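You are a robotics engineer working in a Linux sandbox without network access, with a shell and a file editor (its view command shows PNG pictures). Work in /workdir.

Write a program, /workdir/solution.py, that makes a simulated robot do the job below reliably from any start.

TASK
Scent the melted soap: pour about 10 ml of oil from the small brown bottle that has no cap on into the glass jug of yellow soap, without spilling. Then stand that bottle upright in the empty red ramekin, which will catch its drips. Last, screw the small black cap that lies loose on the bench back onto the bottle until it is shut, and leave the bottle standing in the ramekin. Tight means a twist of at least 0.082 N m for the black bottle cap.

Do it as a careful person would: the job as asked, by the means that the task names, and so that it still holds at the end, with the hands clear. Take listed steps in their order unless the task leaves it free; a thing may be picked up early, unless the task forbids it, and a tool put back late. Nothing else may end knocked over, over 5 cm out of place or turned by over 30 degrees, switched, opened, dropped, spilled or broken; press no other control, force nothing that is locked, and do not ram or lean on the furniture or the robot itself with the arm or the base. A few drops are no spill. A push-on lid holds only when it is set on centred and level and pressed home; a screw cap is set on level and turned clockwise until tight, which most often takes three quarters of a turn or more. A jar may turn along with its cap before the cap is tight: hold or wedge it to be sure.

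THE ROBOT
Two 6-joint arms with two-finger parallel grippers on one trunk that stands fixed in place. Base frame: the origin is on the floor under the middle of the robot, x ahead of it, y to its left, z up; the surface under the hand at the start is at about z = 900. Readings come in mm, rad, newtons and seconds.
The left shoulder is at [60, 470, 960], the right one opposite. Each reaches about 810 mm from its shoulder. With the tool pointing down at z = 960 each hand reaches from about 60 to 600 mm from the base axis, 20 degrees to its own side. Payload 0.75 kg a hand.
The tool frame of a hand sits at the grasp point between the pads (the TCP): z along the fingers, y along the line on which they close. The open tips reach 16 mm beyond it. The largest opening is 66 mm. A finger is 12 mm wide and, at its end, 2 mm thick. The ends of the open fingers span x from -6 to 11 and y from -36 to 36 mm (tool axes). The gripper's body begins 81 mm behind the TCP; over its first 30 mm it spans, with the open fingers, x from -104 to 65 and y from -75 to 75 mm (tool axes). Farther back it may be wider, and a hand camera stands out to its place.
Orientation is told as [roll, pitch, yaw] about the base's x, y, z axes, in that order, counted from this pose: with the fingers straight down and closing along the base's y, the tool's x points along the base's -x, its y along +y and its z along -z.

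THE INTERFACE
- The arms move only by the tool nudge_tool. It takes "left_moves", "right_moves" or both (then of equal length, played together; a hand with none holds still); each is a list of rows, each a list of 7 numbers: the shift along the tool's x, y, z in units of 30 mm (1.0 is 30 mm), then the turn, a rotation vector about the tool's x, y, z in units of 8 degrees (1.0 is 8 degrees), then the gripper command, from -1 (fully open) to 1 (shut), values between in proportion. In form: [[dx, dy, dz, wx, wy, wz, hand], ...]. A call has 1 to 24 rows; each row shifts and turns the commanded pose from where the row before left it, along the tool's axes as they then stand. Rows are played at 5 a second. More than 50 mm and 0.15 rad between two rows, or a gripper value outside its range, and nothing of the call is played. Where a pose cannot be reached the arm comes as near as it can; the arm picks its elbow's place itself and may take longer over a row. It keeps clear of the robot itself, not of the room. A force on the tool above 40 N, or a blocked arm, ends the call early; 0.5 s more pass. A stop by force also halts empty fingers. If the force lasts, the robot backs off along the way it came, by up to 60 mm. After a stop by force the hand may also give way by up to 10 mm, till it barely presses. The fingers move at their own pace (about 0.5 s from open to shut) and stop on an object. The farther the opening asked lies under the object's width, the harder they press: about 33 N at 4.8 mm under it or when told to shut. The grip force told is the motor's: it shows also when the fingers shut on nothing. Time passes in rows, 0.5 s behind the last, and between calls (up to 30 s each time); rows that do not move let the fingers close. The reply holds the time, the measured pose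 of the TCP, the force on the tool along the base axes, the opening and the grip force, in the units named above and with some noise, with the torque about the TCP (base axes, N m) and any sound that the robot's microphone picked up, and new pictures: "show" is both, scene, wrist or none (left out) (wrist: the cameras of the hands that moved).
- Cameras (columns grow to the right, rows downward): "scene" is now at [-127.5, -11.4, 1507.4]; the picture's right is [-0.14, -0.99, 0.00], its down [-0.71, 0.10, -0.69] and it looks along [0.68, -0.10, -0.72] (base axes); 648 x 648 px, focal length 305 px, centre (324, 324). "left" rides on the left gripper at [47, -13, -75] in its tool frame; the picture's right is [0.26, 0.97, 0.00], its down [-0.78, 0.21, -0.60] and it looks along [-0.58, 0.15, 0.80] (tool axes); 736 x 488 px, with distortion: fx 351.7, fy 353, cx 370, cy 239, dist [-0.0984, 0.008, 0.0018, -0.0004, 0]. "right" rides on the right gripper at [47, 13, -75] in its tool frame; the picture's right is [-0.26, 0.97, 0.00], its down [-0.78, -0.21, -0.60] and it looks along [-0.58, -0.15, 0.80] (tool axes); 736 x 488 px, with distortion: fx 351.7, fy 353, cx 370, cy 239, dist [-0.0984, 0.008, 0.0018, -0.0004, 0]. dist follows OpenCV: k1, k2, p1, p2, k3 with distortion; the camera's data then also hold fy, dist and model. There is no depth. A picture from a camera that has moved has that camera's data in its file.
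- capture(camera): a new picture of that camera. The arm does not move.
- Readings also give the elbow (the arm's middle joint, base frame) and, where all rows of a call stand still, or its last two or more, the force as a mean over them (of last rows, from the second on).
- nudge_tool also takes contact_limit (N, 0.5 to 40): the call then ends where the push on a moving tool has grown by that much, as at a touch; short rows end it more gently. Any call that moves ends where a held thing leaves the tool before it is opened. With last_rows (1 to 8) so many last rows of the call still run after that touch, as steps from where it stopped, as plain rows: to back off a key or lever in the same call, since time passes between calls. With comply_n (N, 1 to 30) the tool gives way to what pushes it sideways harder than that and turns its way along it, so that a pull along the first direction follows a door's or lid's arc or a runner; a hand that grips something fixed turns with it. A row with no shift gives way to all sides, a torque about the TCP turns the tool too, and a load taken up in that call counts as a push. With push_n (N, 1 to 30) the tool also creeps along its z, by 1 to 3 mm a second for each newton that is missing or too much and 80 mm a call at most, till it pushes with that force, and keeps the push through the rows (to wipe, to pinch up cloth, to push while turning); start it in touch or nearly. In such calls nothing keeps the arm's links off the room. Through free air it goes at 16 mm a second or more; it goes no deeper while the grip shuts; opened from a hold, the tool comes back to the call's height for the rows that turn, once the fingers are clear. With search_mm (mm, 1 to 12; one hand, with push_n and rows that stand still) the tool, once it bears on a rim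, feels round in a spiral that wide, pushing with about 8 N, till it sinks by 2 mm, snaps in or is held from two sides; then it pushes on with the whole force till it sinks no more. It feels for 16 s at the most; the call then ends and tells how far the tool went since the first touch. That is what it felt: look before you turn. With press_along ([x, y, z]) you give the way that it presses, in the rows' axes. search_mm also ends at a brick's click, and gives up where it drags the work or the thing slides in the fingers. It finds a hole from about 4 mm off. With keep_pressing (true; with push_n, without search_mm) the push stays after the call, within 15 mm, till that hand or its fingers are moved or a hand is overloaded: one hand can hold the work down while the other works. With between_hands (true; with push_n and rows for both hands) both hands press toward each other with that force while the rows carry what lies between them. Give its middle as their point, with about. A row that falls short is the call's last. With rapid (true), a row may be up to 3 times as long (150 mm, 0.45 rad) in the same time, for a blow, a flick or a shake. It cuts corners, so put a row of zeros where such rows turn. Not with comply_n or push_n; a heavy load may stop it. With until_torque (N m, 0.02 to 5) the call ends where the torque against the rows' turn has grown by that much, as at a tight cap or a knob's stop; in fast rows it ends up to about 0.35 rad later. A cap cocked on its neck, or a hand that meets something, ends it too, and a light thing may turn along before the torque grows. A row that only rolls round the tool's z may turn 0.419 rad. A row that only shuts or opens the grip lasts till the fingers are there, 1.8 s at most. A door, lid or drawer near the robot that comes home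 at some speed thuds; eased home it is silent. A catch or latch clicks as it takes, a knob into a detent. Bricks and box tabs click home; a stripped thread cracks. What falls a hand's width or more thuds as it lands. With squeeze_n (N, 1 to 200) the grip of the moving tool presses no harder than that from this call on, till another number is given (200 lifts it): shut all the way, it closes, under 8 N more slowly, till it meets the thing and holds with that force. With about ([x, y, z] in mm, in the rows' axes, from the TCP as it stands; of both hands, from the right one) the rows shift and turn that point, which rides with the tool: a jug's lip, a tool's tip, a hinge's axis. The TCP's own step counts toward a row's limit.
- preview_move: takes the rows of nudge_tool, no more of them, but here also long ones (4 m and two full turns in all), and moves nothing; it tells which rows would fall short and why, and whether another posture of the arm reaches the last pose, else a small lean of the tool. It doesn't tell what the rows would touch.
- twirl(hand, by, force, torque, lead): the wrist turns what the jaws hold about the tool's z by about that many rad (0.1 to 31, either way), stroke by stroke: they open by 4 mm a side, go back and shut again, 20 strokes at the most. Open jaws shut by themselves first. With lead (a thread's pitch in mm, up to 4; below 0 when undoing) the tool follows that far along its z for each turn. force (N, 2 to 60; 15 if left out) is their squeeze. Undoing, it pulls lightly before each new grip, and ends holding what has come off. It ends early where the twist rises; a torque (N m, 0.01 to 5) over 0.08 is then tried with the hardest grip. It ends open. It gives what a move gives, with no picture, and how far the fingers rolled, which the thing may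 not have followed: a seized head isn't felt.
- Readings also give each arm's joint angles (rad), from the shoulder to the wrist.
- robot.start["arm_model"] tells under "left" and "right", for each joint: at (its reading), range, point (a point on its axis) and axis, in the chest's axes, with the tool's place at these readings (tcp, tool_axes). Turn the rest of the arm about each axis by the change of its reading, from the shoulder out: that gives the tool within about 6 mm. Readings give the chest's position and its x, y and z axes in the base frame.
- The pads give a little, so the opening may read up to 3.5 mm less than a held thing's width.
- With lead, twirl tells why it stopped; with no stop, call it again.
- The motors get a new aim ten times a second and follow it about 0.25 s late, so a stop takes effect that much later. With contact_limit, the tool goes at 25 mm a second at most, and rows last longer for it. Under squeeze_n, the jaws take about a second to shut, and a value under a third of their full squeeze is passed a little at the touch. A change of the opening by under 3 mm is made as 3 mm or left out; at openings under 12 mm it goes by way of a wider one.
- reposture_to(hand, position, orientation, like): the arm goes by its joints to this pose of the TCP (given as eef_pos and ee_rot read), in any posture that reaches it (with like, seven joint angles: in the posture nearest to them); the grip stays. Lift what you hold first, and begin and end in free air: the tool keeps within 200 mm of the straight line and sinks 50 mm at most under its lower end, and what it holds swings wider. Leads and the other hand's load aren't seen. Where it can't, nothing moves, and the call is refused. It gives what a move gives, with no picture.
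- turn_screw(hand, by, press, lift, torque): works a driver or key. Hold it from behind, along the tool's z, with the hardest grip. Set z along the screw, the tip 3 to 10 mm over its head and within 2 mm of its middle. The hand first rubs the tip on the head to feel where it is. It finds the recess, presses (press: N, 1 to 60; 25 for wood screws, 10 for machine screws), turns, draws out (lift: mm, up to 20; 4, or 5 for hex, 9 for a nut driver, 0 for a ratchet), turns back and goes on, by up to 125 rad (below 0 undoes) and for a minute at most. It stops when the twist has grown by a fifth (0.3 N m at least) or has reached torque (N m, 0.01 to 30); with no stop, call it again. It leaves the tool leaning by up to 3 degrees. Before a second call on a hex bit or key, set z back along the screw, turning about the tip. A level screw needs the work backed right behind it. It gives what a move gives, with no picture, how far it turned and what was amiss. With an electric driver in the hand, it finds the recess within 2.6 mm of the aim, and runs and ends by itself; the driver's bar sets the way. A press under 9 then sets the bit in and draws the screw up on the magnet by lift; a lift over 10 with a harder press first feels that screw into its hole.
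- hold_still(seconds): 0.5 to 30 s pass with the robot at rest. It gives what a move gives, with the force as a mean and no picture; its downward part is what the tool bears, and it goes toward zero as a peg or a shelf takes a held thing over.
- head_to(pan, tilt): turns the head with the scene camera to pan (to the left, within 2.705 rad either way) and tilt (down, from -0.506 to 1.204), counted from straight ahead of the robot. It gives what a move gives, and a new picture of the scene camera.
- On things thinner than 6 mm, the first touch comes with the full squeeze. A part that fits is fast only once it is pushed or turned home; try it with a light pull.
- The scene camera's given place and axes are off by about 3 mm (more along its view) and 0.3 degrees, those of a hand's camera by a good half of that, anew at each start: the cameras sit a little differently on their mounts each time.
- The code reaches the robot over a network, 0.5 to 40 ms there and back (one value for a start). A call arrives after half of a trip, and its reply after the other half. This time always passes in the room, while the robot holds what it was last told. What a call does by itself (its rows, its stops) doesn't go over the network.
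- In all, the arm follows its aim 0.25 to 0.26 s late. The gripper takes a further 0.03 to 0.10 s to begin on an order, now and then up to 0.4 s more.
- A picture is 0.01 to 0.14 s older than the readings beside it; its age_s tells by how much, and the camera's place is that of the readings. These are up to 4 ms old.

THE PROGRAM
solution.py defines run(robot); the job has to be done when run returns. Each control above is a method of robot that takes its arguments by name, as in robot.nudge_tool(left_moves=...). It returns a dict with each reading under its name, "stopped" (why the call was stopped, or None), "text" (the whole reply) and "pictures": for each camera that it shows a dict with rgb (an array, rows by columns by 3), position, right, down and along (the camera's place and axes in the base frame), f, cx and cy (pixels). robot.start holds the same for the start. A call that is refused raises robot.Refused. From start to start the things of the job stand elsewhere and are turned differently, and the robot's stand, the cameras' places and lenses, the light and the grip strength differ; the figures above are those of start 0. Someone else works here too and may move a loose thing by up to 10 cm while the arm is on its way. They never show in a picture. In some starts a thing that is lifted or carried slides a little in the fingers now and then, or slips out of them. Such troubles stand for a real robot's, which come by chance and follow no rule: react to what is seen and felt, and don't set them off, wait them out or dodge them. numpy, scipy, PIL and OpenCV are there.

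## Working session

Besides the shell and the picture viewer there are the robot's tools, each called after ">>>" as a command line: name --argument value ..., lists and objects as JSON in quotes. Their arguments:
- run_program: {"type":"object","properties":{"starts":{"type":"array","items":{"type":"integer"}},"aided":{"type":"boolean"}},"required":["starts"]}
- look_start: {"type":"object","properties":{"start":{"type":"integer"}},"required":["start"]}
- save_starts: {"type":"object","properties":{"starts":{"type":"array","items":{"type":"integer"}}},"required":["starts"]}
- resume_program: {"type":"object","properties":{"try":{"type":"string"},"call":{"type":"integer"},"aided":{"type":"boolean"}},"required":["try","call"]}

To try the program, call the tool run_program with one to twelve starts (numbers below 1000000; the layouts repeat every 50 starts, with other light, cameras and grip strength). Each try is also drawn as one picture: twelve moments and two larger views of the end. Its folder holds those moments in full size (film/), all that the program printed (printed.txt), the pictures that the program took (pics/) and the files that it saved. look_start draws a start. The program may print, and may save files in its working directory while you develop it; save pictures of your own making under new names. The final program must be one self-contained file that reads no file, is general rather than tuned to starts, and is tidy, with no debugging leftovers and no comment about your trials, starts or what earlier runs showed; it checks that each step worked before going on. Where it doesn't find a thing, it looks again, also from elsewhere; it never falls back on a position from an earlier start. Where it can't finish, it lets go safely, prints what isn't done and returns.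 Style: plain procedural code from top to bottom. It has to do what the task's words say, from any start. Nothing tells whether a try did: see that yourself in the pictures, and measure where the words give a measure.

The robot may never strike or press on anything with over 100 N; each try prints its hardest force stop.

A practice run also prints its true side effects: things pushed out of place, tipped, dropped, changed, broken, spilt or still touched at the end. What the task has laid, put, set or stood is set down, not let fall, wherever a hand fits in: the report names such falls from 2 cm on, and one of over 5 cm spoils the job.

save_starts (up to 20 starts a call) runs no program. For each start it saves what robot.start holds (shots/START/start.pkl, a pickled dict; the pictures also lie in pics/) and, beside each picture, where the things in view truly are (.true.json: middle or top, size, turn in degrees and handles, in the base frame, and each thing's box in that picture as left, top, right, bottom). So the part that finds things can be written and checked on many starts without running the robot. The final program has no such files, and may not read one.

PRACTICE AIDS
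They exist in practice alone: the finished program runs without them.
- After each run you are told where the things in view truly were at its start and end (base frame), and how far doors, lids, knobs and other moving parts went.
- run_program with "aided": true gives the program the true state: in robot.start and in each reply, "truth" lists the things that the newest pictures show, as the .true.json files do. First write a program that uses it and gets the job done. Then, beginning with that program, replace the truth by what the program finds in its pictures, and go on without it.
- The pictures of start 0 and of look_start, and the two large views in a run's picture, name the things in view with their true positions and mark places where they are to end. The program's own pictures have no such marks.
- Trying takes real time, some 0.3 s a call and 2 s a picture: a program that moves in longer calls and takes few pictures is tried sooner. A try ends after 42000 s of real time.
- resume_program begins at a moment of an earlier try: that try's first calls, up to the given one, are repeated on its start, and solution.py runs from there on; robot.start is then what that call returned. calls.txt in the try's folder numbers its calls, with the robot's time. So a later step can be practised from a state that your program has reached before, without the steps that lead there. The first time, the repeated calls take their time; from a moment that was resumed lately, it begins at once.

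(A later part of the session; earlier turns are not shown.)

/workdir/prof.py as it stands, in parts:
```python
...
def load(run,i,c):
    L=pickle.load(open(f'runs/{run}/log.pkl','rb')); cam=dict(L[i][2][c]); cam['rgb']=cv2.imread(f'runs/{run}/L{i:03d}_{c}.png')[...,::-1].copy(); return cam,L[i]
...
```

```bash
cd /workdir; cat src/b_move.py
```

```text
# ---------------------------------------------------------------- moving
# A pose is [x, y, z, tilt, roll, lean]. The tool always faces away from its own shoulder, which
# keeps the wrist from flipping: tilt raises the fingers from straight down toward level, lean
# swings them to the left and roll turns the tool about them.

SHOULDER = {"left": np.array([60.0, 470.0, 960.0]), "right": np.array([60.0, -470.0, 960.0])}
UPPER_ARM, FOREARM, HAND = 306.0, 300.0, 200.0
STRETCH = 590.0
FINGERS_DOWN = np.diag([-1.0, 1.0, -1.0])
WIDEST = 66.0

state = {}
arms = {}


def outward(hand, point):
    return unit(flat(point[:3] - SHOULDER[hand]))


def bearing(hand, point):
    out = outward(hand, point)
    return np.degrees(np.arctan2(out[1], out[0]))


def tool_axes(hand, pose):
    facing = Rotation.from_euler("ZYX", [bearing(hand, pose), -pose[3], pose[5]], degrees=True)
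    return facing.as_matrix() @ FINGERS_DOWN @ Rotation.from_euler("z", pose[4], degrees=True).as_matrix()


def reading(hand, name):
    return state["readings"][hand + "_" + name]


def tool_frame(hand):
    axes = Rotation.from_euler("xyz", reading(hand, "ee_rot")).as_matrix() @ FINGERS_DOWN
    return np.array(reading(hand, "eef_pos"), float), axes


def measured(hand):
    point, axes = tool_frame(hand)
    local = Rotation.from_euler("z", -bearing(hand, point), degrees=True).as_matrix() @ axes @ FINGERS_DOWN
    tilt, lean, roll = Rotation.from_matrix(local).as_euler("YXZ", degrees=True)
    return np.r_[point, -tilt, -roll, lean]


def wrist(hand, point, tilt):
    """The wrist's distance out from the shoulder and height above it."""
    tilt = np.radians(tilt)
    return apart(point, SHOULDER[hand]) - HAND * np.sin(tilt), point[2] - SHOULDER[hand][2] + HAND * np.cos(tilt)


def in_reach(hand, point, tilt, stretch=STRETCH):
    return np.hypot(*wrist(hand, point, tilt)) <= stretch


def least_tilt(hand, point, lowest, highest):
    """The steepest tool within these tilts that reaches the point, or None."""
    return next((tilt for tilt in np.arange(lowest, highest + 0.5) if in_reach(hand, point, tilt)), None)


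def joints(hand, pose):
    """Waist, shoulder, elbow and wrist angle for a pose."""
    out, up = wrist(hand, pose, pose[3])
    span, line = min(np.hypot(out, up), UPPER_ARM + FOREARM - 1), np.arctan2(out, up)
    upper = line - np.arccos((UPPER_ARM ** 2 + span ** 2 - FOREARM ** 2) / (2 * UPPER_ARM * span))
    fore = line + np.arccos((FOREARM ** 2 + span ** 2 - UPPER_ARM ** 2) / (2 * FOREARM * span))
    return np.array([np.radians(bearing(hand, pose)), upper, fore - upper, np.pi - np.radians(pose[3]) - fore])


def with_joints(hand, pose, angles):
    links = np.cumsum(angles[1:])
    out, up = np.array([np.sin(links), np.cos(links)]) @ [UPPER_ARM, FOREARM, HAND]
    point = SHOULDER[hand] + [out * np.cos(angles[0]), out * np.sin(angles[0]), up]
    return np.r_[point, 180 - np.degrees(links[2]), pose[4:]]


def joint_lag(hand, pose, way):
    """How far each joint comes to rest short of its command after moving that way (+1 or -1)."""
    load = (apart(pose, SHOULDER[hand]) - 150 * np.sin(np.radians(pose[3])) - 500) / 100
    sag = np.array([0, -19 - 7 * load, 0.5, -4])
    friction = np.array([2.3, 18 + 4 * load, 5.5, 3.5])
    return (sag + way * friction) / 1000


def take_readings(reply):
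    state["readings"] = reply
    return reply


def resync(hand):
    """Takes the command to be where an unloaded arm would have it."""
    arm, pose = arms[hand], measured(hand)
    arm["bias"] = np.zeros(4)
    arm["sent"] = with_joints(hand, pose, joints(hand, pose) + joint_lag(hand, pose, arm["way"]))
    arm["aim"] = pose


def play(hand, rows, **options):
    """Plays rows on one hand. False if they were cut short."""
    for first in range(0, len(rows), 24):
        reply = take_readings(state["robot"].nudge_tool(**{hand + "_moves": rows[first:first + 24]}, **options))
        if reply["stopped"] or "out of reach" in reply["text"]:
            arms[hand]["sent"] = measured(hand)
            return False
    return True


def rows_through(hand, poses):
    arm, rows = arms[hand], []
    for pose in poses:
        start, change = arm["sent"], pose - arm["sent"]
        count = int(max(np.linalg.norm(change[:3]) / 45, (np.linalg.norm(change[3:])
                        + abs(bearing(hand, pose) - bearing(hand, start))) / 8.4)) + 1
        for k in range(1, count + 1):
            target, axes = start + change * k / count, tool_axes(hand, arm["sent"])
            turn = Rotation.from_matrix(axes.T @ tool_axes(hand, target)).as_rotvec(degrees=True)
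            rows.append(np.r_[axes.T @ (target - arm["sent"])[:3] / 30, turn / 8, arm["grip"]].tolist())
            arm["sent"] = target
    return rows


def go(hand, point=None, tilt=None, roll=None, lean=None, step=28.0, turn=6.0, free=True, **options):
    """Moves the TCP along a straight line, leading each joint by its friction.
    step and turn are per row; free says that the tool ends in free air."""
    arm, start = arms[hand], measured(hand)
    start[4:] = arm["sent"][4:]
    aim = arm["aim"].copy()
    for place, value in ((slice(0, 3), point), (3, tilt), (4, roll), (5, lean)):
        if value is not None:
            aim[place] = value
    change = aim - start
    swing = np.linalg.norm(change[3:]) + abs(bearing(hand, aim) - bearing(hand, start))
    count = int(max(np.linalg.norm(change[:3]) / step, swing / turn)) + 1
    path = [start + change * k / count for k in range(count + 1)]
    angles = [joints(hand, pose) for pose in path]
    poses, anchor, way = [], angles[0], arm["way"]
    for k in range(1, count + 1):
        moves = np.abs(angles[k] - anchor) > 0.0015
        way = np.where(moves, np.sign(angles[k] - anchor), way)
        anchor = np.where(moves, angles[k], anchor)
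        for i in (0, 1) if k == 1 and (way != arm["way"]).any() else (k,):
            poses.append(with_joints(hand, path[i], angles[i] + joint_lag(hand, path[i], way) + arm["bias"]))
    arm["aim"], arm["way"] = aim, way
    done = play(hand, rows_through(hand, poses + poses[-1:]), **options)
    if done and free:
        pose = measured(hand)
        lag = joints(hand, arm["sent"]) - joints(hand, pose)
        arm["bias"] = np.clip(lag - joint_lag(hand, pose, way), -0.04, 0.04)
    return done


def shift(hand, by, **options):
    return go(hand, measured(hand)[:3] + by, **options)


def settle(hand, within=1.0, tries=3):
    """Repeats the last move's end until the tool is that close to it."""
    for _ in range(tries):
        error = arms[hand]["aim"] - measured(hand)
        if np.linalg.norm(error[:3]) < within and abs(error[3]) < 0.8 * within:
            return
        go(hand)


def set_gap(hand, gap, **options):
    """Opens or shuts the fingers; gives the gap that they come to."""
    arms[hand]["grip"] = 1 - 2 * gap / WIDEST
    play(hand, [[0, 0, 0, 0, 0, 0, arms[hand]["grip"]]] * 3, **options)
    return reading(hand, "finger_gap")


def begin(robot):
    state.clear()
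    state.update(robot=robot, readings=robot.start)
    for hand in SHOULDER:
        arms[hand] = dict(sent=measured(hand), aim=measured(hand), way=np.zeros(4), bias=np.zeros(4),
                          grip=-1.0, offset=np.zeros(3), slant=np.zeros(2))


def park(hand):
    """Up and out to the hand's own side, clear of the bench and of the scene camera's view."""
    pose = measured(hand)
    if pose[2] < 1050:
        above = np.r_[pose[:2], 1065.0]
        while not in_reach(hand, above, pose[3]):
            above -= 5 * outward(hand, above)
        go(hand, above)
    rest = np.array([300.0, SHOULDER[hand][1], 1150.0])
    if apart(pose, rest) > 60:
        go(hand, rest, 15, 0, 0, step=38, turn=7.5)


def hand_picture(hand):
    """A picture of the hand's camera with its own fingers marked as blocked."""
    camera = dict(state["robot"].capture(camera=hand)["pictures"][hand])
    point, axes = tool_frame(hand)
    for sign in (-1, 1):
        tip, root = (np.array([(x, sign * (reading(hand, "finger_gap") / 2 + y), z)
                               for x in (-width, width) for y in thickness])
                     for z, width, thickness in ((16.5, 6.5, (0.5, 3.5)), (-52, 29, (5, 26))))
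        block(camera, point + np.concatenate(np.linspace(tip, root, 6)) @ axes.T)
    return camera


def sight(hand, thing, foot, side, depth=None, axis=None, camera=None, least=0.6, free_tilt=4.0):
    """Looks for the thing near foot with the hand's camera; None if it is not there."""
    if axis is None:
        out = outward(hand, foot)
        axis = unit(UP + np.radians(arms[hand]["slant"]) @ np.array([out, np.cross(UP, out)]))
    seen = find_near(camera or hand_picture(hand), thing, foot, axis, side, depth or side, free_tilt)
    return seen if seen["score"] > least and seen["share"] > 0.75 * least else None


def note_slant(hand, seen):
    """A standing thing shows how the true vertical lies in this hand's readings."""
    out = outward(hand, seen["foot"])
    arms[hand]["slant"] = np.degrees([seen["axis"] @ out, seen["axis"] @ np.cross(UP, out)])


def level(hand, tilt):
    """Tilt, roll and lean that truly give this tilt, with the fingers closing level."""
    forward, sideways = arms[hand]["slant"]
    if tilt < 15:
        return tilt - forward, 0.0, -sideways
    return tilt - forward, -sideways / np.sin(np.radians(tilt)), 0.0
```

```bash
cd /workdir; cat src/c_job.py; cat src/p1.py; cat src/z_dbg.py
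```

```text
# ---------------------------------------------------------------- the job

RAMEKIN_FLOOR, RAMEKIN_TOP, RAMEKIN_WALL = 8.0, 46.0, 42.0
BOTTLE_HEIGHT, GRIP_HEIGHT = 78.6, 44.0


def locate(thing, name, least):
    """Where the scene camera sees the thing; it turns the head and parks empty hands to look again."""
    robot = state["robot"]
    pan, tilt = robot.start["head pan, tilt"]
    for attempt, swing in enumerate((0, 0, -0.3, 0.3, 0)):
        if attempt:
            for hand in arms:
                if state.get("carrying") != hand:
                    park(hand)
            camera = take_readings(robot.head_to(pan=pan + swing, tilt=tilt))["pictures"]["scene"]
        else:
            camera = robot.capture(camera="scene")["pictures"]["scene"]
        score, foot = find_on_bench(camera, thing)[0]
        if score > least:
            return foot
    raise GiveUp("the " + name + " is nowhere to be seen")


def in_tool(hand, seen):
    point, axes = tool_frame(hand)
    return dict(foot=axes.T @ (seen["foot"] - point), axis=axes.T @ seen["axis"])


def in_base(hand, held):
    point, axes = tool_frame(hand)
    return dict(foot=point + axes @ held["foot"], axis=axes @ held["axis"])


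def sight_held(hand, thing, held, side=5.0):
    """Where the thing now lies in the fingers; None if it is no longer there."""
    was = in_base(hand, held)
    seen = sight(hand, thing, was["foot"], side, axis=was["axis"], least=0.5)
    return seen and in_tool(hand, seen)


def grasp_bottle(hand, place, tilt):
    """One try at gripping the standing bottle. Gives its pose in the tool, or None."""
    out = outward(hand, place)
    set_gap(hand, WIDEST)
    foot = place + arms[hand]["offset"]
    go(hand, foot - 105 * out + 150 * UP, *level(hand, tilt))
    go(hand, foot - 105 * out + 105 * UP)
    seen = sight(hand, BOTTLE, foot, 44, 32)
    for back, height, side in ((50, 72, 16), (18, 52, 8), (-3, GRIP_HEIGHT, 6)):
        if not seen:
            return None
        note_slant(hand, seen)
        go(hand, seen["foot"] + height * seen["axis"] - (back + 6) * out, *level(hand, tilt), step=16)
        if back < 0:
            settle(hand, 1.5, 2)
        seen = sight(hand, BOTTLE, seen["foot"], side)
    if not seen:
        return None
    arms[hand]["offset"] = seen["foot"] - place
    held = in_tool(hand, seen)
    if abs(set_gap(hand, 0) - 31) > 3:
        return None
    return sight_held(hand, BOTTLE, held)


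def stand_bottle(hand, held, place):
    """Sets the bottle down in the middle of the ramekin and lets go."""
    tilt = np.degrees(np.arccos(-held["axis"][2]))
    out = outward(hand, place)
    foot = place + arms[hand]["offset"]
    go(hand, foot - 75 * out + 125 * UP, *level(hand, tilt))
    held = sight_held(hand, BOTTLE, held)
    seen = dict(foot=foot)
    for back, height, side in ((30, 62, 40), (0, 22, 10)):
        camera = hand_picture(hand)
        block_bottle(camera, in_base(hand, held))
        seen = sight(hand, RAMEKIN, seen["foot"], side, camera=camera, least=0.4, free_tilt=2)
        if not seen:
            return None
        shift(hand, seen["foot"] - back * out + height * UP - in_base(hand, held)["foot"], step=16) if back else None
    shift(hand, seen["foot"] + 58 * UP - in_base(hand, held)["foot"], step=16)
    shift(hand, seen["foot"] + 20 * UP - in_base(hand, held)["foot"], step=12)
    shift(hand, seen["foot"] + (RAMEKIN_FLOOR - 2) * UP - in_base(hand, held)["foot"], step=4, free=False)
    set_gap(hand, 44)
    shift(hand, 62 * UP, step=14)
    return seen["foot"]


def block_bottle(camera, bottle):
    across = unit(np.cross(bottle["axis"], bottle["foot"] - camera["position"]))
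    along = np.cross(bottle["axis"], across)
    angle = np.linspace(0, 2 * np.pi, 16)[:, None]
    ring = 17.5 * (np.cos(angle) * across + np.sin(angle) * along)
    block(camera, bottle["foot"] + np.r_[ring, ring + BOTTLE_HEIGHT * bottle["axis"]])


def grasp_ramekin(hand, place, tilt, side):
    """One try at pinching the ramekin's wall, on the left (side 1) or right (-1) of the arm's line.
    Gives the ramekin's middle as this hand reads it, or None."""
    out = outward(hand, place)
    foot = place + arms[hand]["offset"]
    set_gap(hand, 40)
    go(hand, foot - 95 * out + 160 * UP, *level(hand, tilt))
    go(hand, foot - 95 * out + 115 * UP)
    seen = sight(hand, RAMEKIN, foot, 44, 32, least=0.45, free_tilt=2)
    set_gap(hand, 20)
    for back, height, within in ((40, 85, 14), (8, 62, 8)):
        if not seen:
            return None
        wall = seen["foot"] + side * RAMEKIN_WALL * np.cross(UP, out)
        out = outward(hand, wall)
        go(hand, wall - back * out + height * UP, step=16)
        seen = sight(hand, RAMEKIN, seen["foot"], within, least=0.45, free_tilt=2) or (seen if back < 20 else None)
    wall = seen["foot"] + side * RAMEKIN_WALL * np.cross(UP, out)
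    go(hand, wall + (RAMEKIN_TOP - 1) * UP - 4 * out, step=10)
    settle(hand, 1.5, 1)
    arms[hand]["offset"] = seen["foot"] - place
    return seen["foot"] if 1.5 < set_gap(hand, 0) < 11 else None


def slide_ramekin(hand, place, goal):
    """Slides the ramekin over the bench from place to goal."""
    tilt = max(least_tilt(hand, spot + 50 * UP, 35, 60) or 60 for spot in (place, goal))
    side = 1 if hand == "left" else -1
    foot = grasp_ramekin(hand, place, tilt, side)
    if foot is not None:
        pinch = measured(hand)[:3]
        wall = pinch + goal - place
        for _ in range(2):
            turned = Rotation.from_euler("z", bearing(hand, wall) - bearing(hand, pinch), degrees=True)
            wall = foot + goal - place + turned.apply(pinch - foot)
        go(hand, wall, step=14, free=False)
        shift(hand, -3 * UP, step=3, free=False)
    set_gap(hand, 20)
    shift(hand, 30 * UP, step=10)
    shift(hand, 60 * UP - 60 * outward(hand, measured(hand)))


def grasp_cap(hand, place):
    """One try at gripping the cap from above. Gives its pose in the tool, or None."""
    foot = place + arms[hand]["offset"]
    out = outward(hand, foot)
    set_gap(hand, 46)
    go(hand, foot + 130 * UP - 40 * out, 8, 0, 0)
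    go(hand, foot + 75 * UP - 10 * out, *level(hand, 0))
    seen = sight(hand, CAP, foot, 44, 24, least=0.7)
    for height, side in ((46, 12), (32, 6)):
        if not seen:
            return None
        go(hand, seen["foot"] + height * seen["axis"], *level(hand, 0), step=12)
        seen = sight(hand, CAP, seen["foot"], side, least=0.7)
        if seen:
            note_slant(hand, seen)
    if not seen:
        return None
    go(hand, seen["foot"] + 22 * seen["axis"], *level(hand, 0), step=6)
    settle(hand)
    seen = sight(hand, CAP, seen["foot"], 4)
    held = in_tool(hand, seen)
    if abs(set_gap(hand, 0) - 21.3) > 2:
        return None
    shift(hand, 25 * UP, step=12)
    return sight_held(hand, CAP, held)


def hold_bottle(hand, place):
    """One try at gripping the bottle just over the ramekin's rim, with the hand nearly level."""
    out = outward(hand, place)
    foot = place + arms[hand]["offset"] + RAMEKIN_FLOOR * UP
    set_gap(hand, 58)
    go(hand, foot - 120 * out + 150 * UP, *level(hand, 55))
    go(hand, foot - 90 * out + 90 * UP)
    seen = sight(hand, BOTTLE_TOP, foot, 36, 24)
    for back, height, tilt, side in ((60, 66, 68, 12), (25, 56, 75, 10), (8, 53, 75, 5)):
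        if not seen:
            return None
        note_slant(hand, seen)
        go(hand, seen["foot"] + height * seen["axis"] - back * out, *level(hand, tilt), step=12)
        seen = sight(hand, BOTTLE_TOP, seen["foot"], side, least=0.4)
    go(hand, seen["foot"] + 48 * seen["axis"] - 8 * out, step=6)
    settle(hand, 1.2, 2)
    return seen if abs(set_gap(hand, 0) - 31) > 3 else None
def T():
    state['robot'].capture(camera='scene'); print('   TRUE',tr('oil bottle'),tr('ramekin'),tr('bottle cap'))
def probe(robot):
    begin(robot); park('left'); park('right')
    held=None
    while not held: held=grasp_bottle('right',locate(BOTTLE,'bottle',.8),47)
    print(held,arms['right']['slant'],arms['right']['offset']); state['carrying']='right'
    shift('right',130*UP-80*outward('right',measured('right'))); go('right',[330,-330,1080]); T()
    home=locate(RAMEKIN,'ramekin',.6); W=np.array([375,-82,900.])
    slide_ramekin('left',home,W); park('left'); T()
    W=locate(RAMEKIN,'ramekin',.6)
    print(stand_bottle('right',held,W)); state['carrying']=None; park('right'); T()
    print(grasp_cap('right',locate(CAP,'cap',.85)),arms['right']['slant'],tr('bottle cap'))
    shift('right',70*UP-60*outward('right',measured('right')))
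    hold_bottle('left',W); hand_picture('left'); T()
    go('right',W+arms['right']['offset']+UP*135+outward('right',W)*15); hand_picture('right'); hand_picture('left')
    shift('right',-outward('right',W)*15-UP*10); hand_picture('right'); hand_picture('left'); T()
    go('right',roll=110,turn=8); hand_picture('right'); hand_picture('left'); T()


# ======================= development wrapper (not part of the final program)
import pickle, traceback
np.set_printoptions(suppress=True,linewidth=220,precision=1)
LOG=[]; TRUTH={}; VERB=1
class Spy:
    def __init__(s,r): s.r=r; s.start=r.start; s.Refused=r.Refused; s.n=0; s.note('start',{},r.start)
    def note(s,name,kw,r):
        for t in r.get('truth',[]):
            if t['name']!='soap mould': TRUTH[t['name']]=dict(t,n=s.n)
        LOG.append(dict(name=name,kw=kw,r={k:v for k,v in r.items() if k!='pictures'},cams={c:{k:v for k,v in p.items() if k!='rgb'} for c,p in r.get('pictures',{}).items()}))
        for c,p in r.get('pictures',{}).items():
            if name!='start': cv2.imwrite(f'L{s.n:03d}_{c}.png',p['rgb'][...,::-1])
        ex=[x for x in r.get('text','').split('\n') if x and not x.startswith(('left_','right_','chest','head','clock','left joints','right joints','stops so'))]
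        if ex and name not in('start','capture'): print(f'   !{s.n}',ex)
    def __getattr__(s,name):
        def f(**kw):
            r=getattr(s.r,name)(**kw); s.n+=1; s.note(name,kw,r); return r
        return f
def tr(name):
    for k,t in TRUTH.items():
        if name in k: return f"{name}@{t['n']} {np.array(t['centre'])} y{t['yaw']:.0f} t{t['tilt']} z{t['foot_top_z'][0]:.0f}"
def true(name):
    for k,t in TRUTH.items():
        if name in k: return t
def rep(h):
    m=measured(h); F=np.array(reading(h,'force'))
    print(f"#{state['robot'].n} t={state['readings']['clock']:.0f} {h[0]} m={m} e={(m-arms[h]['aim'])[:5]} F={F.round()} Tz={reading(h,'wrist_torque')[2]} g={reading(h,'finger_gap')}/{reading(h,'grip_force')}")
_go,_set_gap,_find_near=go,set_gap,find_near
def go(h,*a,**k):
    r=_go(h,*a,**k)
    if VERB: rep(h)
    return r
def set_gap(h,*a,**k):
    r=_set_gap(h,*a,**k)
    if VERB: rep(h)
    return r
def overlay(camera,thing,foot,axis,img=None):
    if img is None:
        img=(255*(camera['rgb'][...,::-1]/255.)**.7).astype(np.uint8).copy()
        if 'blocked' in camera: img[camera['blocked']>0,0]+=40
    for p in project(camera,outline(camera,thing,foot,axis)[0]): img[int(np.clip(round(p[1]),0,img.shape[0]-1)),int(np.clip(round(p[0]),0,img.shape[1]-1))]=(0,255,0)
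    return img
def find_near(camera,thing,foot,*a,**k):
    f=_find_near(camera,thing,foot,*a,**k); name=[n for n,v in globals().items() if v is thing and n.isupper()][0]; n=state['robot'].n
    print(f"   fit#{n} {name} sc={f['score']:.2f} sh={f['share']:.2f} foot={f['foot']} d={f['foot']-foot} ax={np.degrees(f['axis'][:2])}")
    LOG[-1].setdefault('fits',[]).append((name,foot,a,k,f))
    cv2.imwrite(f'F{n:03d}_{name}.jpg',overlay(camera,thing,f['foot'],f['axis']))
    return f
def keep(tag=None):
    LOG[-1]['state']=pickle.dumps((arms,{k:v for k,v in state.items() if k not in('robot','readings')}))
_main=globals().get('probe') or run
def run(robot):
    spy=Spy(robot)
    try: _main(spy)
    finally: pickle.dump(LOG,open('log.pkl','wb'))
```

```bash
cd /workdir; cat mont.py zoom.py; ls runs/017_start0 | head -100; cat runs/017_start0/printed.txt | cut -c1-220
```

```text
import sys
from PIL import Image, ImageDraw
# mont.py cols scale files...
cols=int(sys.argv[1]); sc=float(sys.argv[2]); fs=sys.argv[3:]
ims=[Image.open(f).convert('RGB') for f in fs]
ims=[i.resize((int(i.width*sc),int(i.height*sc)),Image.BICUBIC) for i in ims]
w=max(i.width for i in ims); h=max(i.height for i in ims)
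W=Image.new('RGB',(w*cols,h*((len(ims)+cols-1)//cols)))
for k,(i,f) in enumerate(zip(ims,fs)):
    ImageDraw.Draw(i).text((3,3),'/'.join(f.split('/')[-3::2]) ,fill=(0,255,0)); W.paste(i,(w*(k%cols),h*(k//cols)))
W.save('/workdir/m.png')
import sys,numpy as np
from PIL import Image, ImageDraw
# zoom.py cols scale gamma file:x0,y0,x1,y1 ...
cols=int(sys.argv[1]); sc=float(sys.argv[2]); g=float(sys.argv[3]); ims=[]
for a in sys.argv[4:]:
    f,b=a.split(':'); b=[int(x) for x in b.split(',')]
    i=Image.open(f).convert('RGB').crop(b)
    i=Image.fromarray((255*(np.asarray(i)/255.)**g).astype(np.uint8)).resize((int(i.width*sc),int(i.height*sc)),Image.BICUBIC)
    ImageDraw.Draw(i).text((3,3),'/'.join(f.split('/')[-3::2]) ,fill=(0,255,0)); ims.append(i)
w=max(i.width for i in ims); h=max(i.height for i in ims)
W=Image.new('RGB',(w*cols,h*((len(ims)+cols-1)//cols)))
for k,i in enumerate(ims): W.paste(i,(w*(k%cols),h*(k//cols)))
W.save('/workdir/m.png')
F005_BOTTLE.jpg
F007_BOTTLE.jpg
F009_BOTTLE.jpg
F011_BOTTLE.jpg
F013_BOTTLE.jpg
F021_RAMEKIN.jpg
F024_RAMEKIN.jpg
F026_RAMEKIN.jpg
F040_BOTTLE.jpg
F041_RAMEKIN.jpg
F043_RAMEKIN.jpg
F056_CAP.jpg
F058_CAP.jpg
F060_CAP.jpg
F065_CAP.jpg
F068_CAP.jpg
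F073_BOTTLE_TOP.jpg
F075_BOTTLE_TOP.jpg
F077_BOTTLE_TOP.jpg
F079_BOTTLE_TOP.jpg
L001_scene.png
L005_right.png
L007_right.png
L009_right.png
L011_right.png
L013_right.png
L016_scene.png
L017_scene.png
L021_left.png
L024_left.png
L026_left.png
L037_scene.png
L038_scene.png
L040_right.png
L041_right.png
L043_right.png
L051_scene.png
L052_scene.png
L056_right.png
L058_right.png
L060_right.png
L065_right.png
L068_right.png
L073_left.png
L075_left.png
L077_left.png
L079_left.png
L084_left.png
L085_scene.png
L087_right.png
L088_left.png
L090_right.png
L091_left.png
L092_scene.png
L094_right.png
L095_left.png
L096_scene.png
calls.txt
film
film.png
log.pkl
pics
printed.txt
solution.py
#2 t=2 r m=[ 300.3 -470.3 1157.6   -0.5   -0.2    0.1] e=[0. 0. 0. 0. 0.] F=[-1. -1. -2.] Tz=0.0 g=65.9/0.0
#3 t=6 r m=[ 354.6  -92.5 1048.    46.8   -0.6   -0.3] e=[-1.7 -1.7 -2.  -0.2 -0.6] F=[ -6. -11.  -2.] Tz=-0.01 g=65.9/0.0
#4 t=8 r m=[ 357.8  -89.2 1006.8   47.    -0.7   -0.2] e=[ 1.5  1.6  1.8 -0.  -0.7] F=[1. 2. 7.] Tz=0.0 g=65.9/0.2
   fit#5 BOTTLE sc=0.95 sh=0.93 foot=[423.1 -23.9 893.1] d=[  2.2 -15.9  -6.9] ax=[ 2.9 -1.7]
#6 t=10 r m=[391.6 -72.2 964.1  46.3   3.7  -0.4] e=[-0.7 -2.  -0.9 -0.2 -0.7] F=[ -8. -10.   1.] Tz=-0.03 g=65.9/0.0
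   fit#7 BOTTLE sc=0.97 sh=0.92 foot=[428.2 -26.  895.6] d=[ 5.1 -2.   2.5] ax=[ 3.3 -1.2]
#8 t=12 r m=[417.6 -46.5 946.   46.2   4.1  -0.6] e=[ 1.2 -0.5 -1.5  0.4 -0.5] F=[-10. -12.  -0.] Tz=-0.04 g=65.9/0.1
   fit#9 BOTTLE sc=0.96 sh=0.93 foot=[429.1 -26.1 896.9] d=[ 0.9 -0.1  1.4] ax=[ 4.2 -0.3]
#10 t=13 r m=[429.6 -28.4 941.8  44.4   4.1  -0.4] e=[-0.8  0.3  1.  -0.1 -0.6] F=[ -9. -12.  -0.] Tz=-0.06 g=65.9/0.1
   fit#11 BOTTLE sc=0.78 sh=0.93 foot=[427.2 -24.3 897.8] d=[-1.9  1.8  0.8] ax=[ 4.3 -0.8]
#12 t=14 r m=[429.6 -28.3 941.7  44.4   4.1  -0.2] e=[-0.8  0.4  0.9 -0.1 -0.6] F=[ -9. -11.  -1.] Tz=0.03 g=31.1/32.7
   fit#13 BOTTLE sc=0.70 sh=0.91 foot=[427.4 -24.6 897.7] d=[ 0.3 -0.5  0.1] ax=[ 5.  -0.4]
{'foot': array([30. ,  2.1, 32.4]), 'axis': array([-0.7, -0. , -0.7])} [ 2.5 -3.4] [  6.2 -16.3  -2.2]
#14 t=17 r m=[ 377.9  -86.8 1068.    43.7    4.3   -0.5] e=[-0.4  2.9 -3.7 -0.8 -0.3] F=[  1.   1. -10.] Tz=0.03 g=31.1/32.3
#15 t=19 r m=[ 328.7 -329.9 1078.6   45.     4.6   -0.3] e=[-1.3  0.1 -1.4  0.4 -0. ] F=[10.  7.  4.] Tz=-0.02 g=30.9/32.9
   TRUE oil bottle@16 [ 334. -322. 1081.] y92 t2 z1040 ramekin@16 [402. 101. 923.] y-22 t0 z900 bottle cap@16 [ 537. -190.  908.] y-87 t0 z900
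#18 t=22 l m=[ 300.   469.9 1157.7   -0.4   -0.1    0.1] e=[-0.1  0.   0.  -0.  -0. ] F=[-1. -1. -1.] Tz=0.02 g=40.0/0.0
#19 t=25 l m=[ 337.8  168.8 1060.4   35.     0.3    0.5] e=[-1.   0.2  0.4  0.   0.3] F=[1. 1. 6.] Tz=0.03 g=40.0/0.1
#20 t=26 l m=[ 338.9  167.5 1015.8   35.1    0.5    0.5] e=[ 0.1 -1.1  0.8  0.1  0.5] F=[ 1. -1.  8.] Tz=0.02 g=40.0/0.1
   fit#21 RAMEKIN sc=1.00 sh=0.83 foot=[392.3 105.3 909.9] d=[-10.9   6.4   9.9] ax=[ 0.5 -0.1]
#22 t=28 l m=[ 338.9  167.5 1014.3   35.     0.6    0.4] e=[ 0.1 -1.1 -0.7  0.   0.6] F=[-2.  2.  2.] Tz=0.01 g=20.0/0.1
#23 t=30 l m=[393.4 163.6 992.6  34.7   0.5   0.5] e=[-0.4  2.6 -2.3 -0.3  0.5] F=[-10.   9.  -2.] Tz=-0.03 g=20.0/0.1
   fit#24 RAMEKIN sc=0.93 sh=0.74 foot=[398.8 102.2 904.4] d=[ 6.4 -3.1 -5.6] ax=[-0.  -1.2]
#25 t=31 l m=[422.3 138.7 966.3  34.7   0.3   0.3] e=[ 0.9  0.2 -0.1 -0.3  0.3] F=[-11.  10.  -1.] Tz=-0.03 g=20.0/0.0
   fit#26 RAMEKIN sc=0.64 sh=0.67 foot=[395.2 103.  907. ] d=[-3.6  0.8  2.6] ax=[-0.5 -0.8]
#27 t=33 l m=[421.9 136.4 954.1  35.4   0.4   0.3] e=[ 1.3 -0.3  2.1  0.4  0.4] F=[ 3. -1.  7.] Tz=0.0 g=20.0/0.0
#28 t=34 l m=[419.5 136.7 950.8  35.    0.6   0.2] e=[-1.1  0.  -1.2  0.   0.6] F=[-1.  0.  5.] Tz=-0.01 g=20.0/0.0
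#29 t=35 l m=[418.6 135.8 950.8  34.9   0.1   0.2] e=[-2.  -0.9 -1.2 -0.1  0.1] F=[-4.  5.  3.] Tz=0.0 g=5.9/33.3
#30 t=39 l m=[398.8 -49.7 952.1  35.    0.1   0.3] e=[1.2 2.1 1.3 0.  0.1] F=[-11.  21.  -2.] Tz=-0.07 g=5.7/33.5
#31 t=40 l m=[399.4 -50.2 951.7  35.4   0.2   0.3] e=[ 0.6 -0.5  2.6  0.4  0.2] F=[ 3. -4.  9.] Tz=-0.16 g=5.7/32.7
#32 t=42 l m=[398.8 -49.7 951.1  35.1   0.1   0.2] e=[0.  0.  2.  0.1 0.1] F=[-6. 12. -4.] Tz=-0.01 g=19.7/0.2
#33 t=44 l m=[397.4 -49.6 975.4  34.6   0.5   0.5] e=[-1.4  0.1 -5.7 -0.4  0.5] F=[ 1.  1. -9.] Tz=0.01 g=19.7/0.2
#34 t=46 l m=[ 365.9   -2.2 1037.8   35.     0.4    0.5] e=[ 1.2 -2.9  2.4  0.   0.4] F=[ 12. -19.   3.] Tz=0.0 g=19.7/0.0
#35 t=47 l m=[ 365.4   -1.4 1064.4   35.     0.4    0.6] e=[-0.5  0.8 -0.6  0.   0.4] F=[-0.  2. -9.] Tz=-0.06 g=19.7/0.0
#36 t=51 l m=[ 297.8  470.5 1149.3   14.9    0.1    0.2] e=[-2.2  0.5 -0.7 -0.1  0.1] F=[ 2. -2. -9.] Tz=0.07 g=19.7/0.1
   TRUE oil bottle@37 [ 333. -322. 1080.] y92 t1 z1040 ramekin@37 [367. -72. 923.] y-49 t0 z900 bottle cap@37 [ 537. -190.  908.] y-87 t0 z900
#39 t=54 r m=[ 331.2 -154.8 1023.9   44.9    4.2   -0.2] e=[ 2.1 -2.9  1.1 -0.1 -0.4] F=[-7. -8. -3.] Tz=-0.02 g=30.9/32.8
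   fit#40 BOTTLE sc=0.71 sh=0.89 foot=[ 328.6 -151.2  980.3] d=[-0.6 -0.5  0.4] ax=[ 5.6 -0.4]
   fit#41 RAMEKIN sc=0.54 sh=0.48 foot=[364.  -90.3 898.2] d=[-11.4   2.7   0.4] ax=[ 4.2 -0.3]
#42 t=56 r m=[ 345.9 -116.6 1004.4   45.3    4.2   -0.2] e=[-2.2  0.9  0.7  0.3 -0.4] F=[ -8. -10.  -1.] Tz=0.0 g=30.9/32.4
   fit#43 RAMEKIN sc=0.72 sh=0.71 foot=[369.2 -89.9 897.1] d=[ 5.2  0.4 -1.1] ax=[ 3.9 -0. ]
#44 t=58 r m=[373.4 -94.1 997.5  45.    4.   -0.3] e=[ 1.7 -0.4 -1.1  0.  -0.6] F=[-9. -9. -2.] Tz=0.04 g=30.9/33.0
#45 t=60 r m=[371.4 -90.4 962.8  44.9   4.3  -0.3] e=[-0.3  3.   2.2 -0.1 -0.3] F=[0. 2. 6.] Tz=-0.04 g=30.9/32.8
#46 t=62 r m=[374.4 -93.9 949.4  45.6   4.   -0.2] e=[ 2.5 -0.4  2.8  0.6 -0.6] F=[2. 2. 8.] Tz=-0.07 g=30.9/33.2
#47 t=63 r m=[376.1 -95.2 949.7  45.6   4.3  -0.4] e=[ 4.2 -1.7  3.1  0.6 -0.3] F=[1. 1. 5.] Tz=-0.03 g=44.0/0.0
#48 t=65 r m=[ 378.1  -96.7 1007.9   44.8    4.2   -0.2] e=[ 2.  -1.5 -3.8 -0.2 -0.3] F=[-0.  1. -9.] Tz=0.01 g=44.0/0.1
[369.2 -89.9 897.1]
#49 t=66 r m=[ 377.8  -97.6 1066.1   44.7    4.4   -0.4] e=[-0.3 -0.9  1.1 -0.3 -0.2] F=[ 2.  1. -8.] Tz=0.05 g=44.0/0.0
#50 t=70 r m=[ 302.1 -469.1 1147.3   15.4    0.    -0. ] e=[ 2.1  0.9 -2.7  0.4  0. ] F=[-1.  1. -9.] Tz=-0.08 g=44.0/0.0
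   TRUE oil bottle@51 [363. -71. 947.] y119 t0 z908 ramekin@51 [367. -72. 923.] y-50 t0 z900 bottle cap@51 [ 537. -190.  908.] y-87 t0 z900
#53 t=72 r m=[ 301.3 -469.2 1148.3   15.2   -0.     0. ] e=[ 1.3  0.8 -1.7  0.2 -0. ] F=[-2.  1. -8.] Tz=-0.05 g=47.0/0.1
#54 t=75 r m=[ 510.3 -230.8 1033.3    8.7   -0.    -0.3] e=[-0.9 -2.7  5.5  0.7 -0. ] F=[-18. -11.  -9.] Tz=-0.01 g=47.0/0.0
#55 t=76 r m=[ 537.9 -212.   974.7   -2.5   -0.1    3. ] e=[ 0.2  2.   1.9 -0.1 -0.1] F=[-27. -13.  -7.] Tz=-0.08 g=47.0/0.1
   fit#56 CAP sc=0.88 sh=0.90 foot=[ 525.7 -189.4  904. ] d=[-20.8  19.8   6.3] ax=[ 4.8 -3.6]
#57 t=78 r m=[ 530.9 -193.2  950.    -2.3    0.     3. ] e=[ 1.3 -0.9  0.2  0.2  0. ] F=[27. 15.  5.] Tz=0.02 g=47.0/0.0
   fit#58 CAP sc=0.87 sh=0.90 foot=[ 528.2 -191.6  901.5] d=[ 2.5 -2.3 -2.5] ax=[ 4.8 -4.2]
#59 t=80 r m=[ 530.1 -193.2  931.2   -2.2   -0.1    5.6] e=[-0.8  0.8 -2.1 -0.2 -0.1] F=[28. 17.  3.] Tz=0.02 g=47.0/0.0
   fit#60 CAP sc=0.90 sh=0.93 foot=[ 530.6 -192.9  902. ] d=[ 2.4 -1.3  0.5] ax=[ 5.1 -5.1]
#61 t=81 r m=[ 532.6 -195.4  927.2   -1.8   -0.     6.4] e=[ 0.  -0.5  3.3  0.  -0. ] F=[18. 10.  2.] Tz=-0.03 g=47.0/0.2
#62 t=82 r m=[ 532.5 -195.5  920.4   -1.8   -0.     6.7] e=[-0.1 -0.6 -3.5  0.  -0. ] F=[6. 3. 4.] Tz=-0.04 g=47.0/0.1
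#63 t=84 r m=[ 532.2 -195.5  925.1   -2.    -0.1    6.7] e=[-0.4 -0.6  1.2 -0.2 -0.1] F=[-24. -13.  -4.] Tz=-0.07 g=47.0/0.0
#64 t=85 r m=[ 533.4 -194.9  923.7   -1.7   -0.     6.6] e=[ 0.8 -0.  -0.2  0.1 -0. ] F=[4. 2. 6.] Tz=0.02 g=47.0/0.0
   fit#65 CAP sc=0.81 sh=0.79 foot=[ 531.6 -193.3  903. ] d=[ 1.  -0.4  0.9] ax=[ 5.4 -5.6]
#66 t=86 r m=[ 533.4 -195.2  923.4   -1.7   -0.1    6.7] e=[ 0.8 -0.3 -0.5  0.1 -0.1] F=[-3. -2.  4.] Tz=-0.01 g=21.4/33.3
#67 t=88 r m=[ 533.5 -195.2  948.1   -1.9   -0.4    6.7] e=[ 0.1  0.  -0.3 -0.1 -0.4] F=[-26. -13.  -5.] Tz=0.0 g=21.4/33.1
   fit#68 CAP sc=0.85 sh=0.98 foot=[ 530.8 -192.5  927.6] d=[-0.8  1.2  0.3] ax=[ 5.3 -4.7]
{'foot': array([ 0.2,  1.3, 20.8]), 'axis': array([-0., -0., -1.])} [ 1.8 -7. ] bottle cap@68 [ 537. -189.  933.] y-88 t1 z924
#69 t=89 r m=[ 480.7 -225.  1017.1   -1.8   -0.4    6.8] e=[-0.9  0.3 -1.   0.1 -0.4] F=[22. 12.  4.] Tz=-0.05 g=21.4/32.8
#70 t=91 l m=[ 297.7  470.4 1149.4   14.9    0.1    0.1] e=[-2.3  0.4 -0.6 -0.1  0.1] F=[ 3.  0. -8.] Tz=0.06 g=57.7/0.2
#71 t=95 l m=[ 300.7   31.9 1065.7   54.9    0.5    0.5] e=[-1.4  0.   0.7 -0.1  0.5] F=[-6. 13. -4.] Tz=0.01 g=57.7/0.0
#72 t=97 l m=[ 319.8    7.8 1004.7   54.9    0.8    0.3] e=[ 3.   2.1 -0.3 -0.1  0.8] F=[-6. 12. -0.] Tz=0.06 g=57.7/0.1
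   fit#73 BOTTLE_TOP sc=0.94 sh=0.81 foot=[360.1 -73.9 910.6] d=[-1.  -1.3 -4.4] ax=[-0.4  0.3]
#74 t=99 l m=[330.3 -23.1 978.   68.8   0.9   0.4] e=[ 0.2 -1.7  1.4  0.4  0.7] F=[ 1. -1.  7.] Tz=0.06 g=57.7/0.0
   fit#75 BOTTLE_TOP sc=0.81 sh=0.74 foot=[355.3 -72.9 910.3] d=[-4.8  1.  -0.3] ax=[0.  0.5]
#76 t=100 l m=[341.  -49.5 964.6  75.2   0.3   0. ] e=[-2.1  1.2 -1.7 -0.2  0.6] F=[-6. 14.  4.] Tz=-0.08 g=57.7/0.1
   fit#77 BOTTLE_TOP sc=0.62 sh=0.70 foot=[356.7 -71.3 909.6] d=[ 1.3  1.6 -0.7] ax=[-0.2  1.2]
#78 t=102 l m=[351.7 -63.5 963.2  76.    0.2   0. ] e=[-0.8 -0.2  0.6 -0.1  0.6] F=[-8. 15.  2.] Tz=-0.09 g=57.7/0.1
   fit#79 BOTTLE_TOP sc=0.50 sh=0.31 foot=[351.1 -68.  913.4] d=[-5.6  3.3  3.8] ax=[1.5 2.1]
#80 t=103 l m=[350.5 -60.9 961.7  76.5   0.3  -0.1] e=[ 2.1 -1.6  0.3  0.4  0.7] F=[  6. -14.  -4.] Tz=0.05 g=57.7/0.2
#81 t=104 l m=[350.  -59.4 961.3  76.2  -0.2   0.2] e=[ 1.6 -0.1 -0.1  0.1  0.2] F=[ 12. -14.  -6.] Tz=-0.04 g=57.5/0.3
#82 t=105 l m=[347.3 -59.2 961.5  75.9   0.1   0.3] e=[-1.1  0.1  0.1 -0.2  0.6] F=[  9. -13.  -6.] Tz=-0.06 g=57.5/0.0
#83 t=106 l m=[345.2 -59.7 961.   75.7   0.3  -0.1] e=[-3.2 -0.4 -0.4 -0.4  0.7] F=[  7. -15.   0.] Tz=0.05 g=30.5/33.1
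   TRUE oil bottle@85 [357. -73. 948.] y118 t2 z908 ramekin@85 [366. -72. 923.] y-51 t0 z900 bottle cap@85 [ 485. -220. 1002.] y-88 t1 z993
#86 t=109 r m=[ 383.9  -81.3 1033.5   -2.    -0.1    6.4] e=[-0.8 -0.1  0.7 -0.2 -0.1] F=[-17. -19. -11.] Tz=-0.01 g=21.4/33.1
#89 t=110 r m=[ 375.1  -90.7 1021.3   -1.9    0.1    6.5] e=[ 0.5  2.4 -2.2 -0.   0.1] F=[18. 20.  8.] Tz=-0.01 g=21.4/33.4
   TRUE oil bottle@92 [357. -73. 948.] y118 t2 z908 ramekin@92 [366. -72. 923.] y-51 t0 z900 bottle cap@92 [ 379.  -82. 1004.] y-69 t1 z996
#93 t=114 r m=[ 373.9  -94.3 1023.4   -1.9  109.5    6.5] e=[-0.7 -1.2 -0.1 -0.1 -0.5] F=[13. 14.  3.] Tz=0.03 g=21.4/32.8
   TRUE oil bottle@96 [357. -73. 948.] y118 t2 z908 ramekin@96 [366. -72. 923.] y-51 t0 z900 bottle cap@96 [ 377.  -88. 1007.] y-178 t1 z998
```

```bash
cd /workdir; R=runs/017_start0; python mont.py 2 1 $R/L084_left.png $R/L087_right.png $R/L090_right.png $R/L091_left.png $R/L094_right.png $R/L095_left.png
```

```text
(no output)
```

View /workdir/m.png

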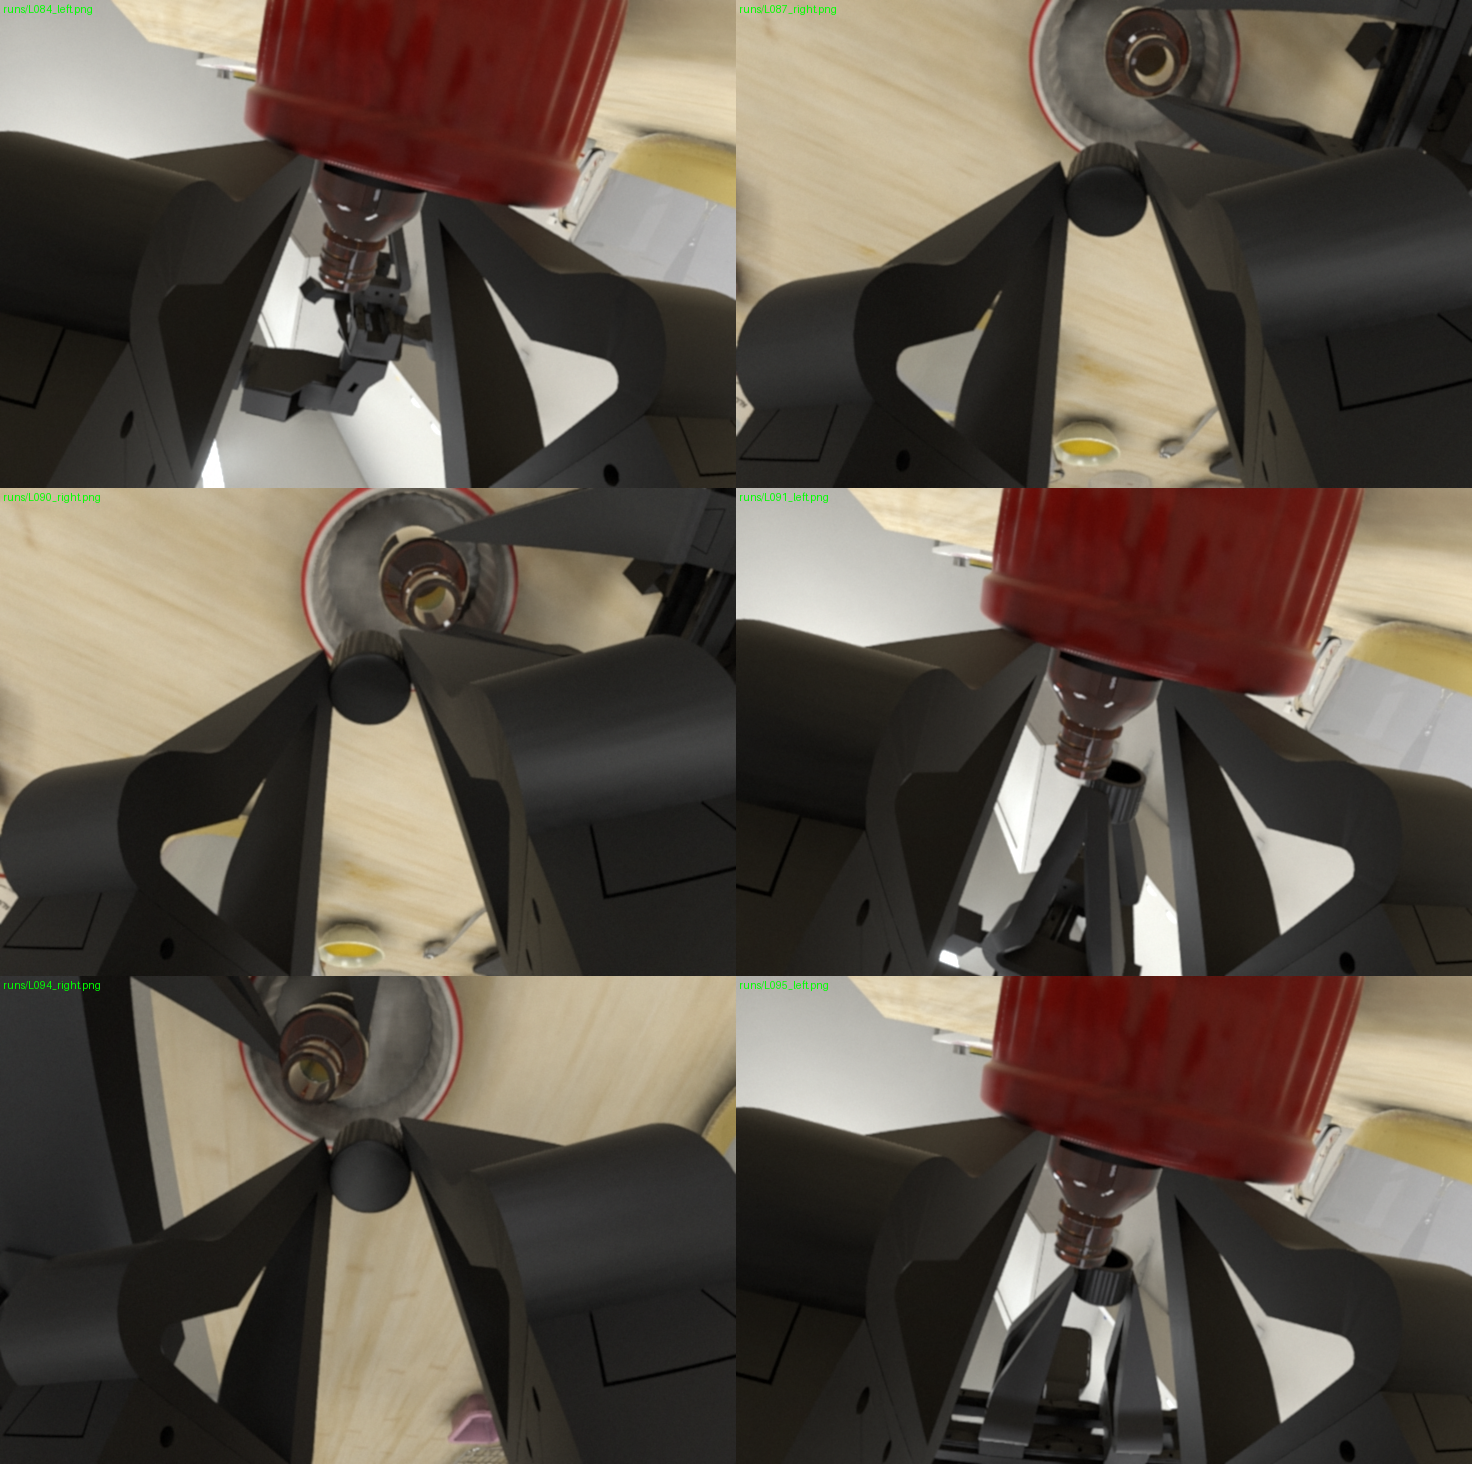

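```bash
cd /workdir; python - <<'E'
import pickle
L=pickle.load(open('runs/017_start0/log.pkl','rb'))
for t in L[96]['r']['truth']:
    if 'bottle' in t['name']: print(t)
print(L[93]['r'].keys())
print(L[93]['r']['right_joint angles'])
for n in (87,88,90,91,94,95):
    print(n,{k:(v['position'],v['along']) for k,v in L[n]['cams'].items()})
E
tail -5 runs/017_start0/calls.txt | cut -c1-200
```

```text
{'name': 'lemongrass oil bottle', 'centre': [357.0, -73.0, 948.0], 'size': [33.0, 33.0, 79.0], 'yaw': 118.0, 'tilt': 2, 'foot_top_z': [908.0, 988.0]}
{'name': 'black bottle cap', 'centre': [377.0, -88.0, 1007.0], 'size': [22.0, 22.0, 16.0], 'yaw': -178.0, 'tilt': 1, 'foot_top_z': [998.0, 1015.0]}
dict_keys(['stopped', 'text', 'clock', 'left_eef_pos', 'left_ee_rot', 'left_force', 'left_wrist_torque', 'left_finger_gap', 'left_grip_force', 'left_joint angles', 'left_elbow', 'right_eef_pos', 'right_ee_rot', 'right_force', 'right_wrist_torque', 'right_finger_gap', 'right_grip_force', 'right_joint angles', 'right_elbow', "right joints allow a turn about the tool's z of", 'chest position', 'chest axes', 'head pan, tilt', 'truth'])
[0.829, 0.508, 0.0, 0.967, 0.113, 1.703, 1.88]
87 {'right': (array([ 351.7, -111.7, 1111. ]), array([ 0.397 ,  0.3826, -0.8344]))}
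88 {'left': (array([293.2,   8.4, 935.6]), array([ 0.568 , -0.7404,  0.3594]))}
90 {'right': (array([ 343.1, -121.4, 1098.7]), array([ 0.3976,  0.3841, -0.8332]))}
91 {'left': (array([293.2,   8.4, 935.6]), array([ 0.5681, -0.7403,  0.3594]))}
94 {'right': (array([ 370.1,  -50.9, 1101.3]), array([ 0.0715, -0.5334, -0.8428]))}
95 {'left': (array([293.2,   8.4, 935.6]), array([ 0.5681, -0.7403,  0.3594]))}
92 110.5 s capture
93 114.1 s nudge_tool
94 114.1 s capture
95 114.2 s capture
96 114.2 s capture
```

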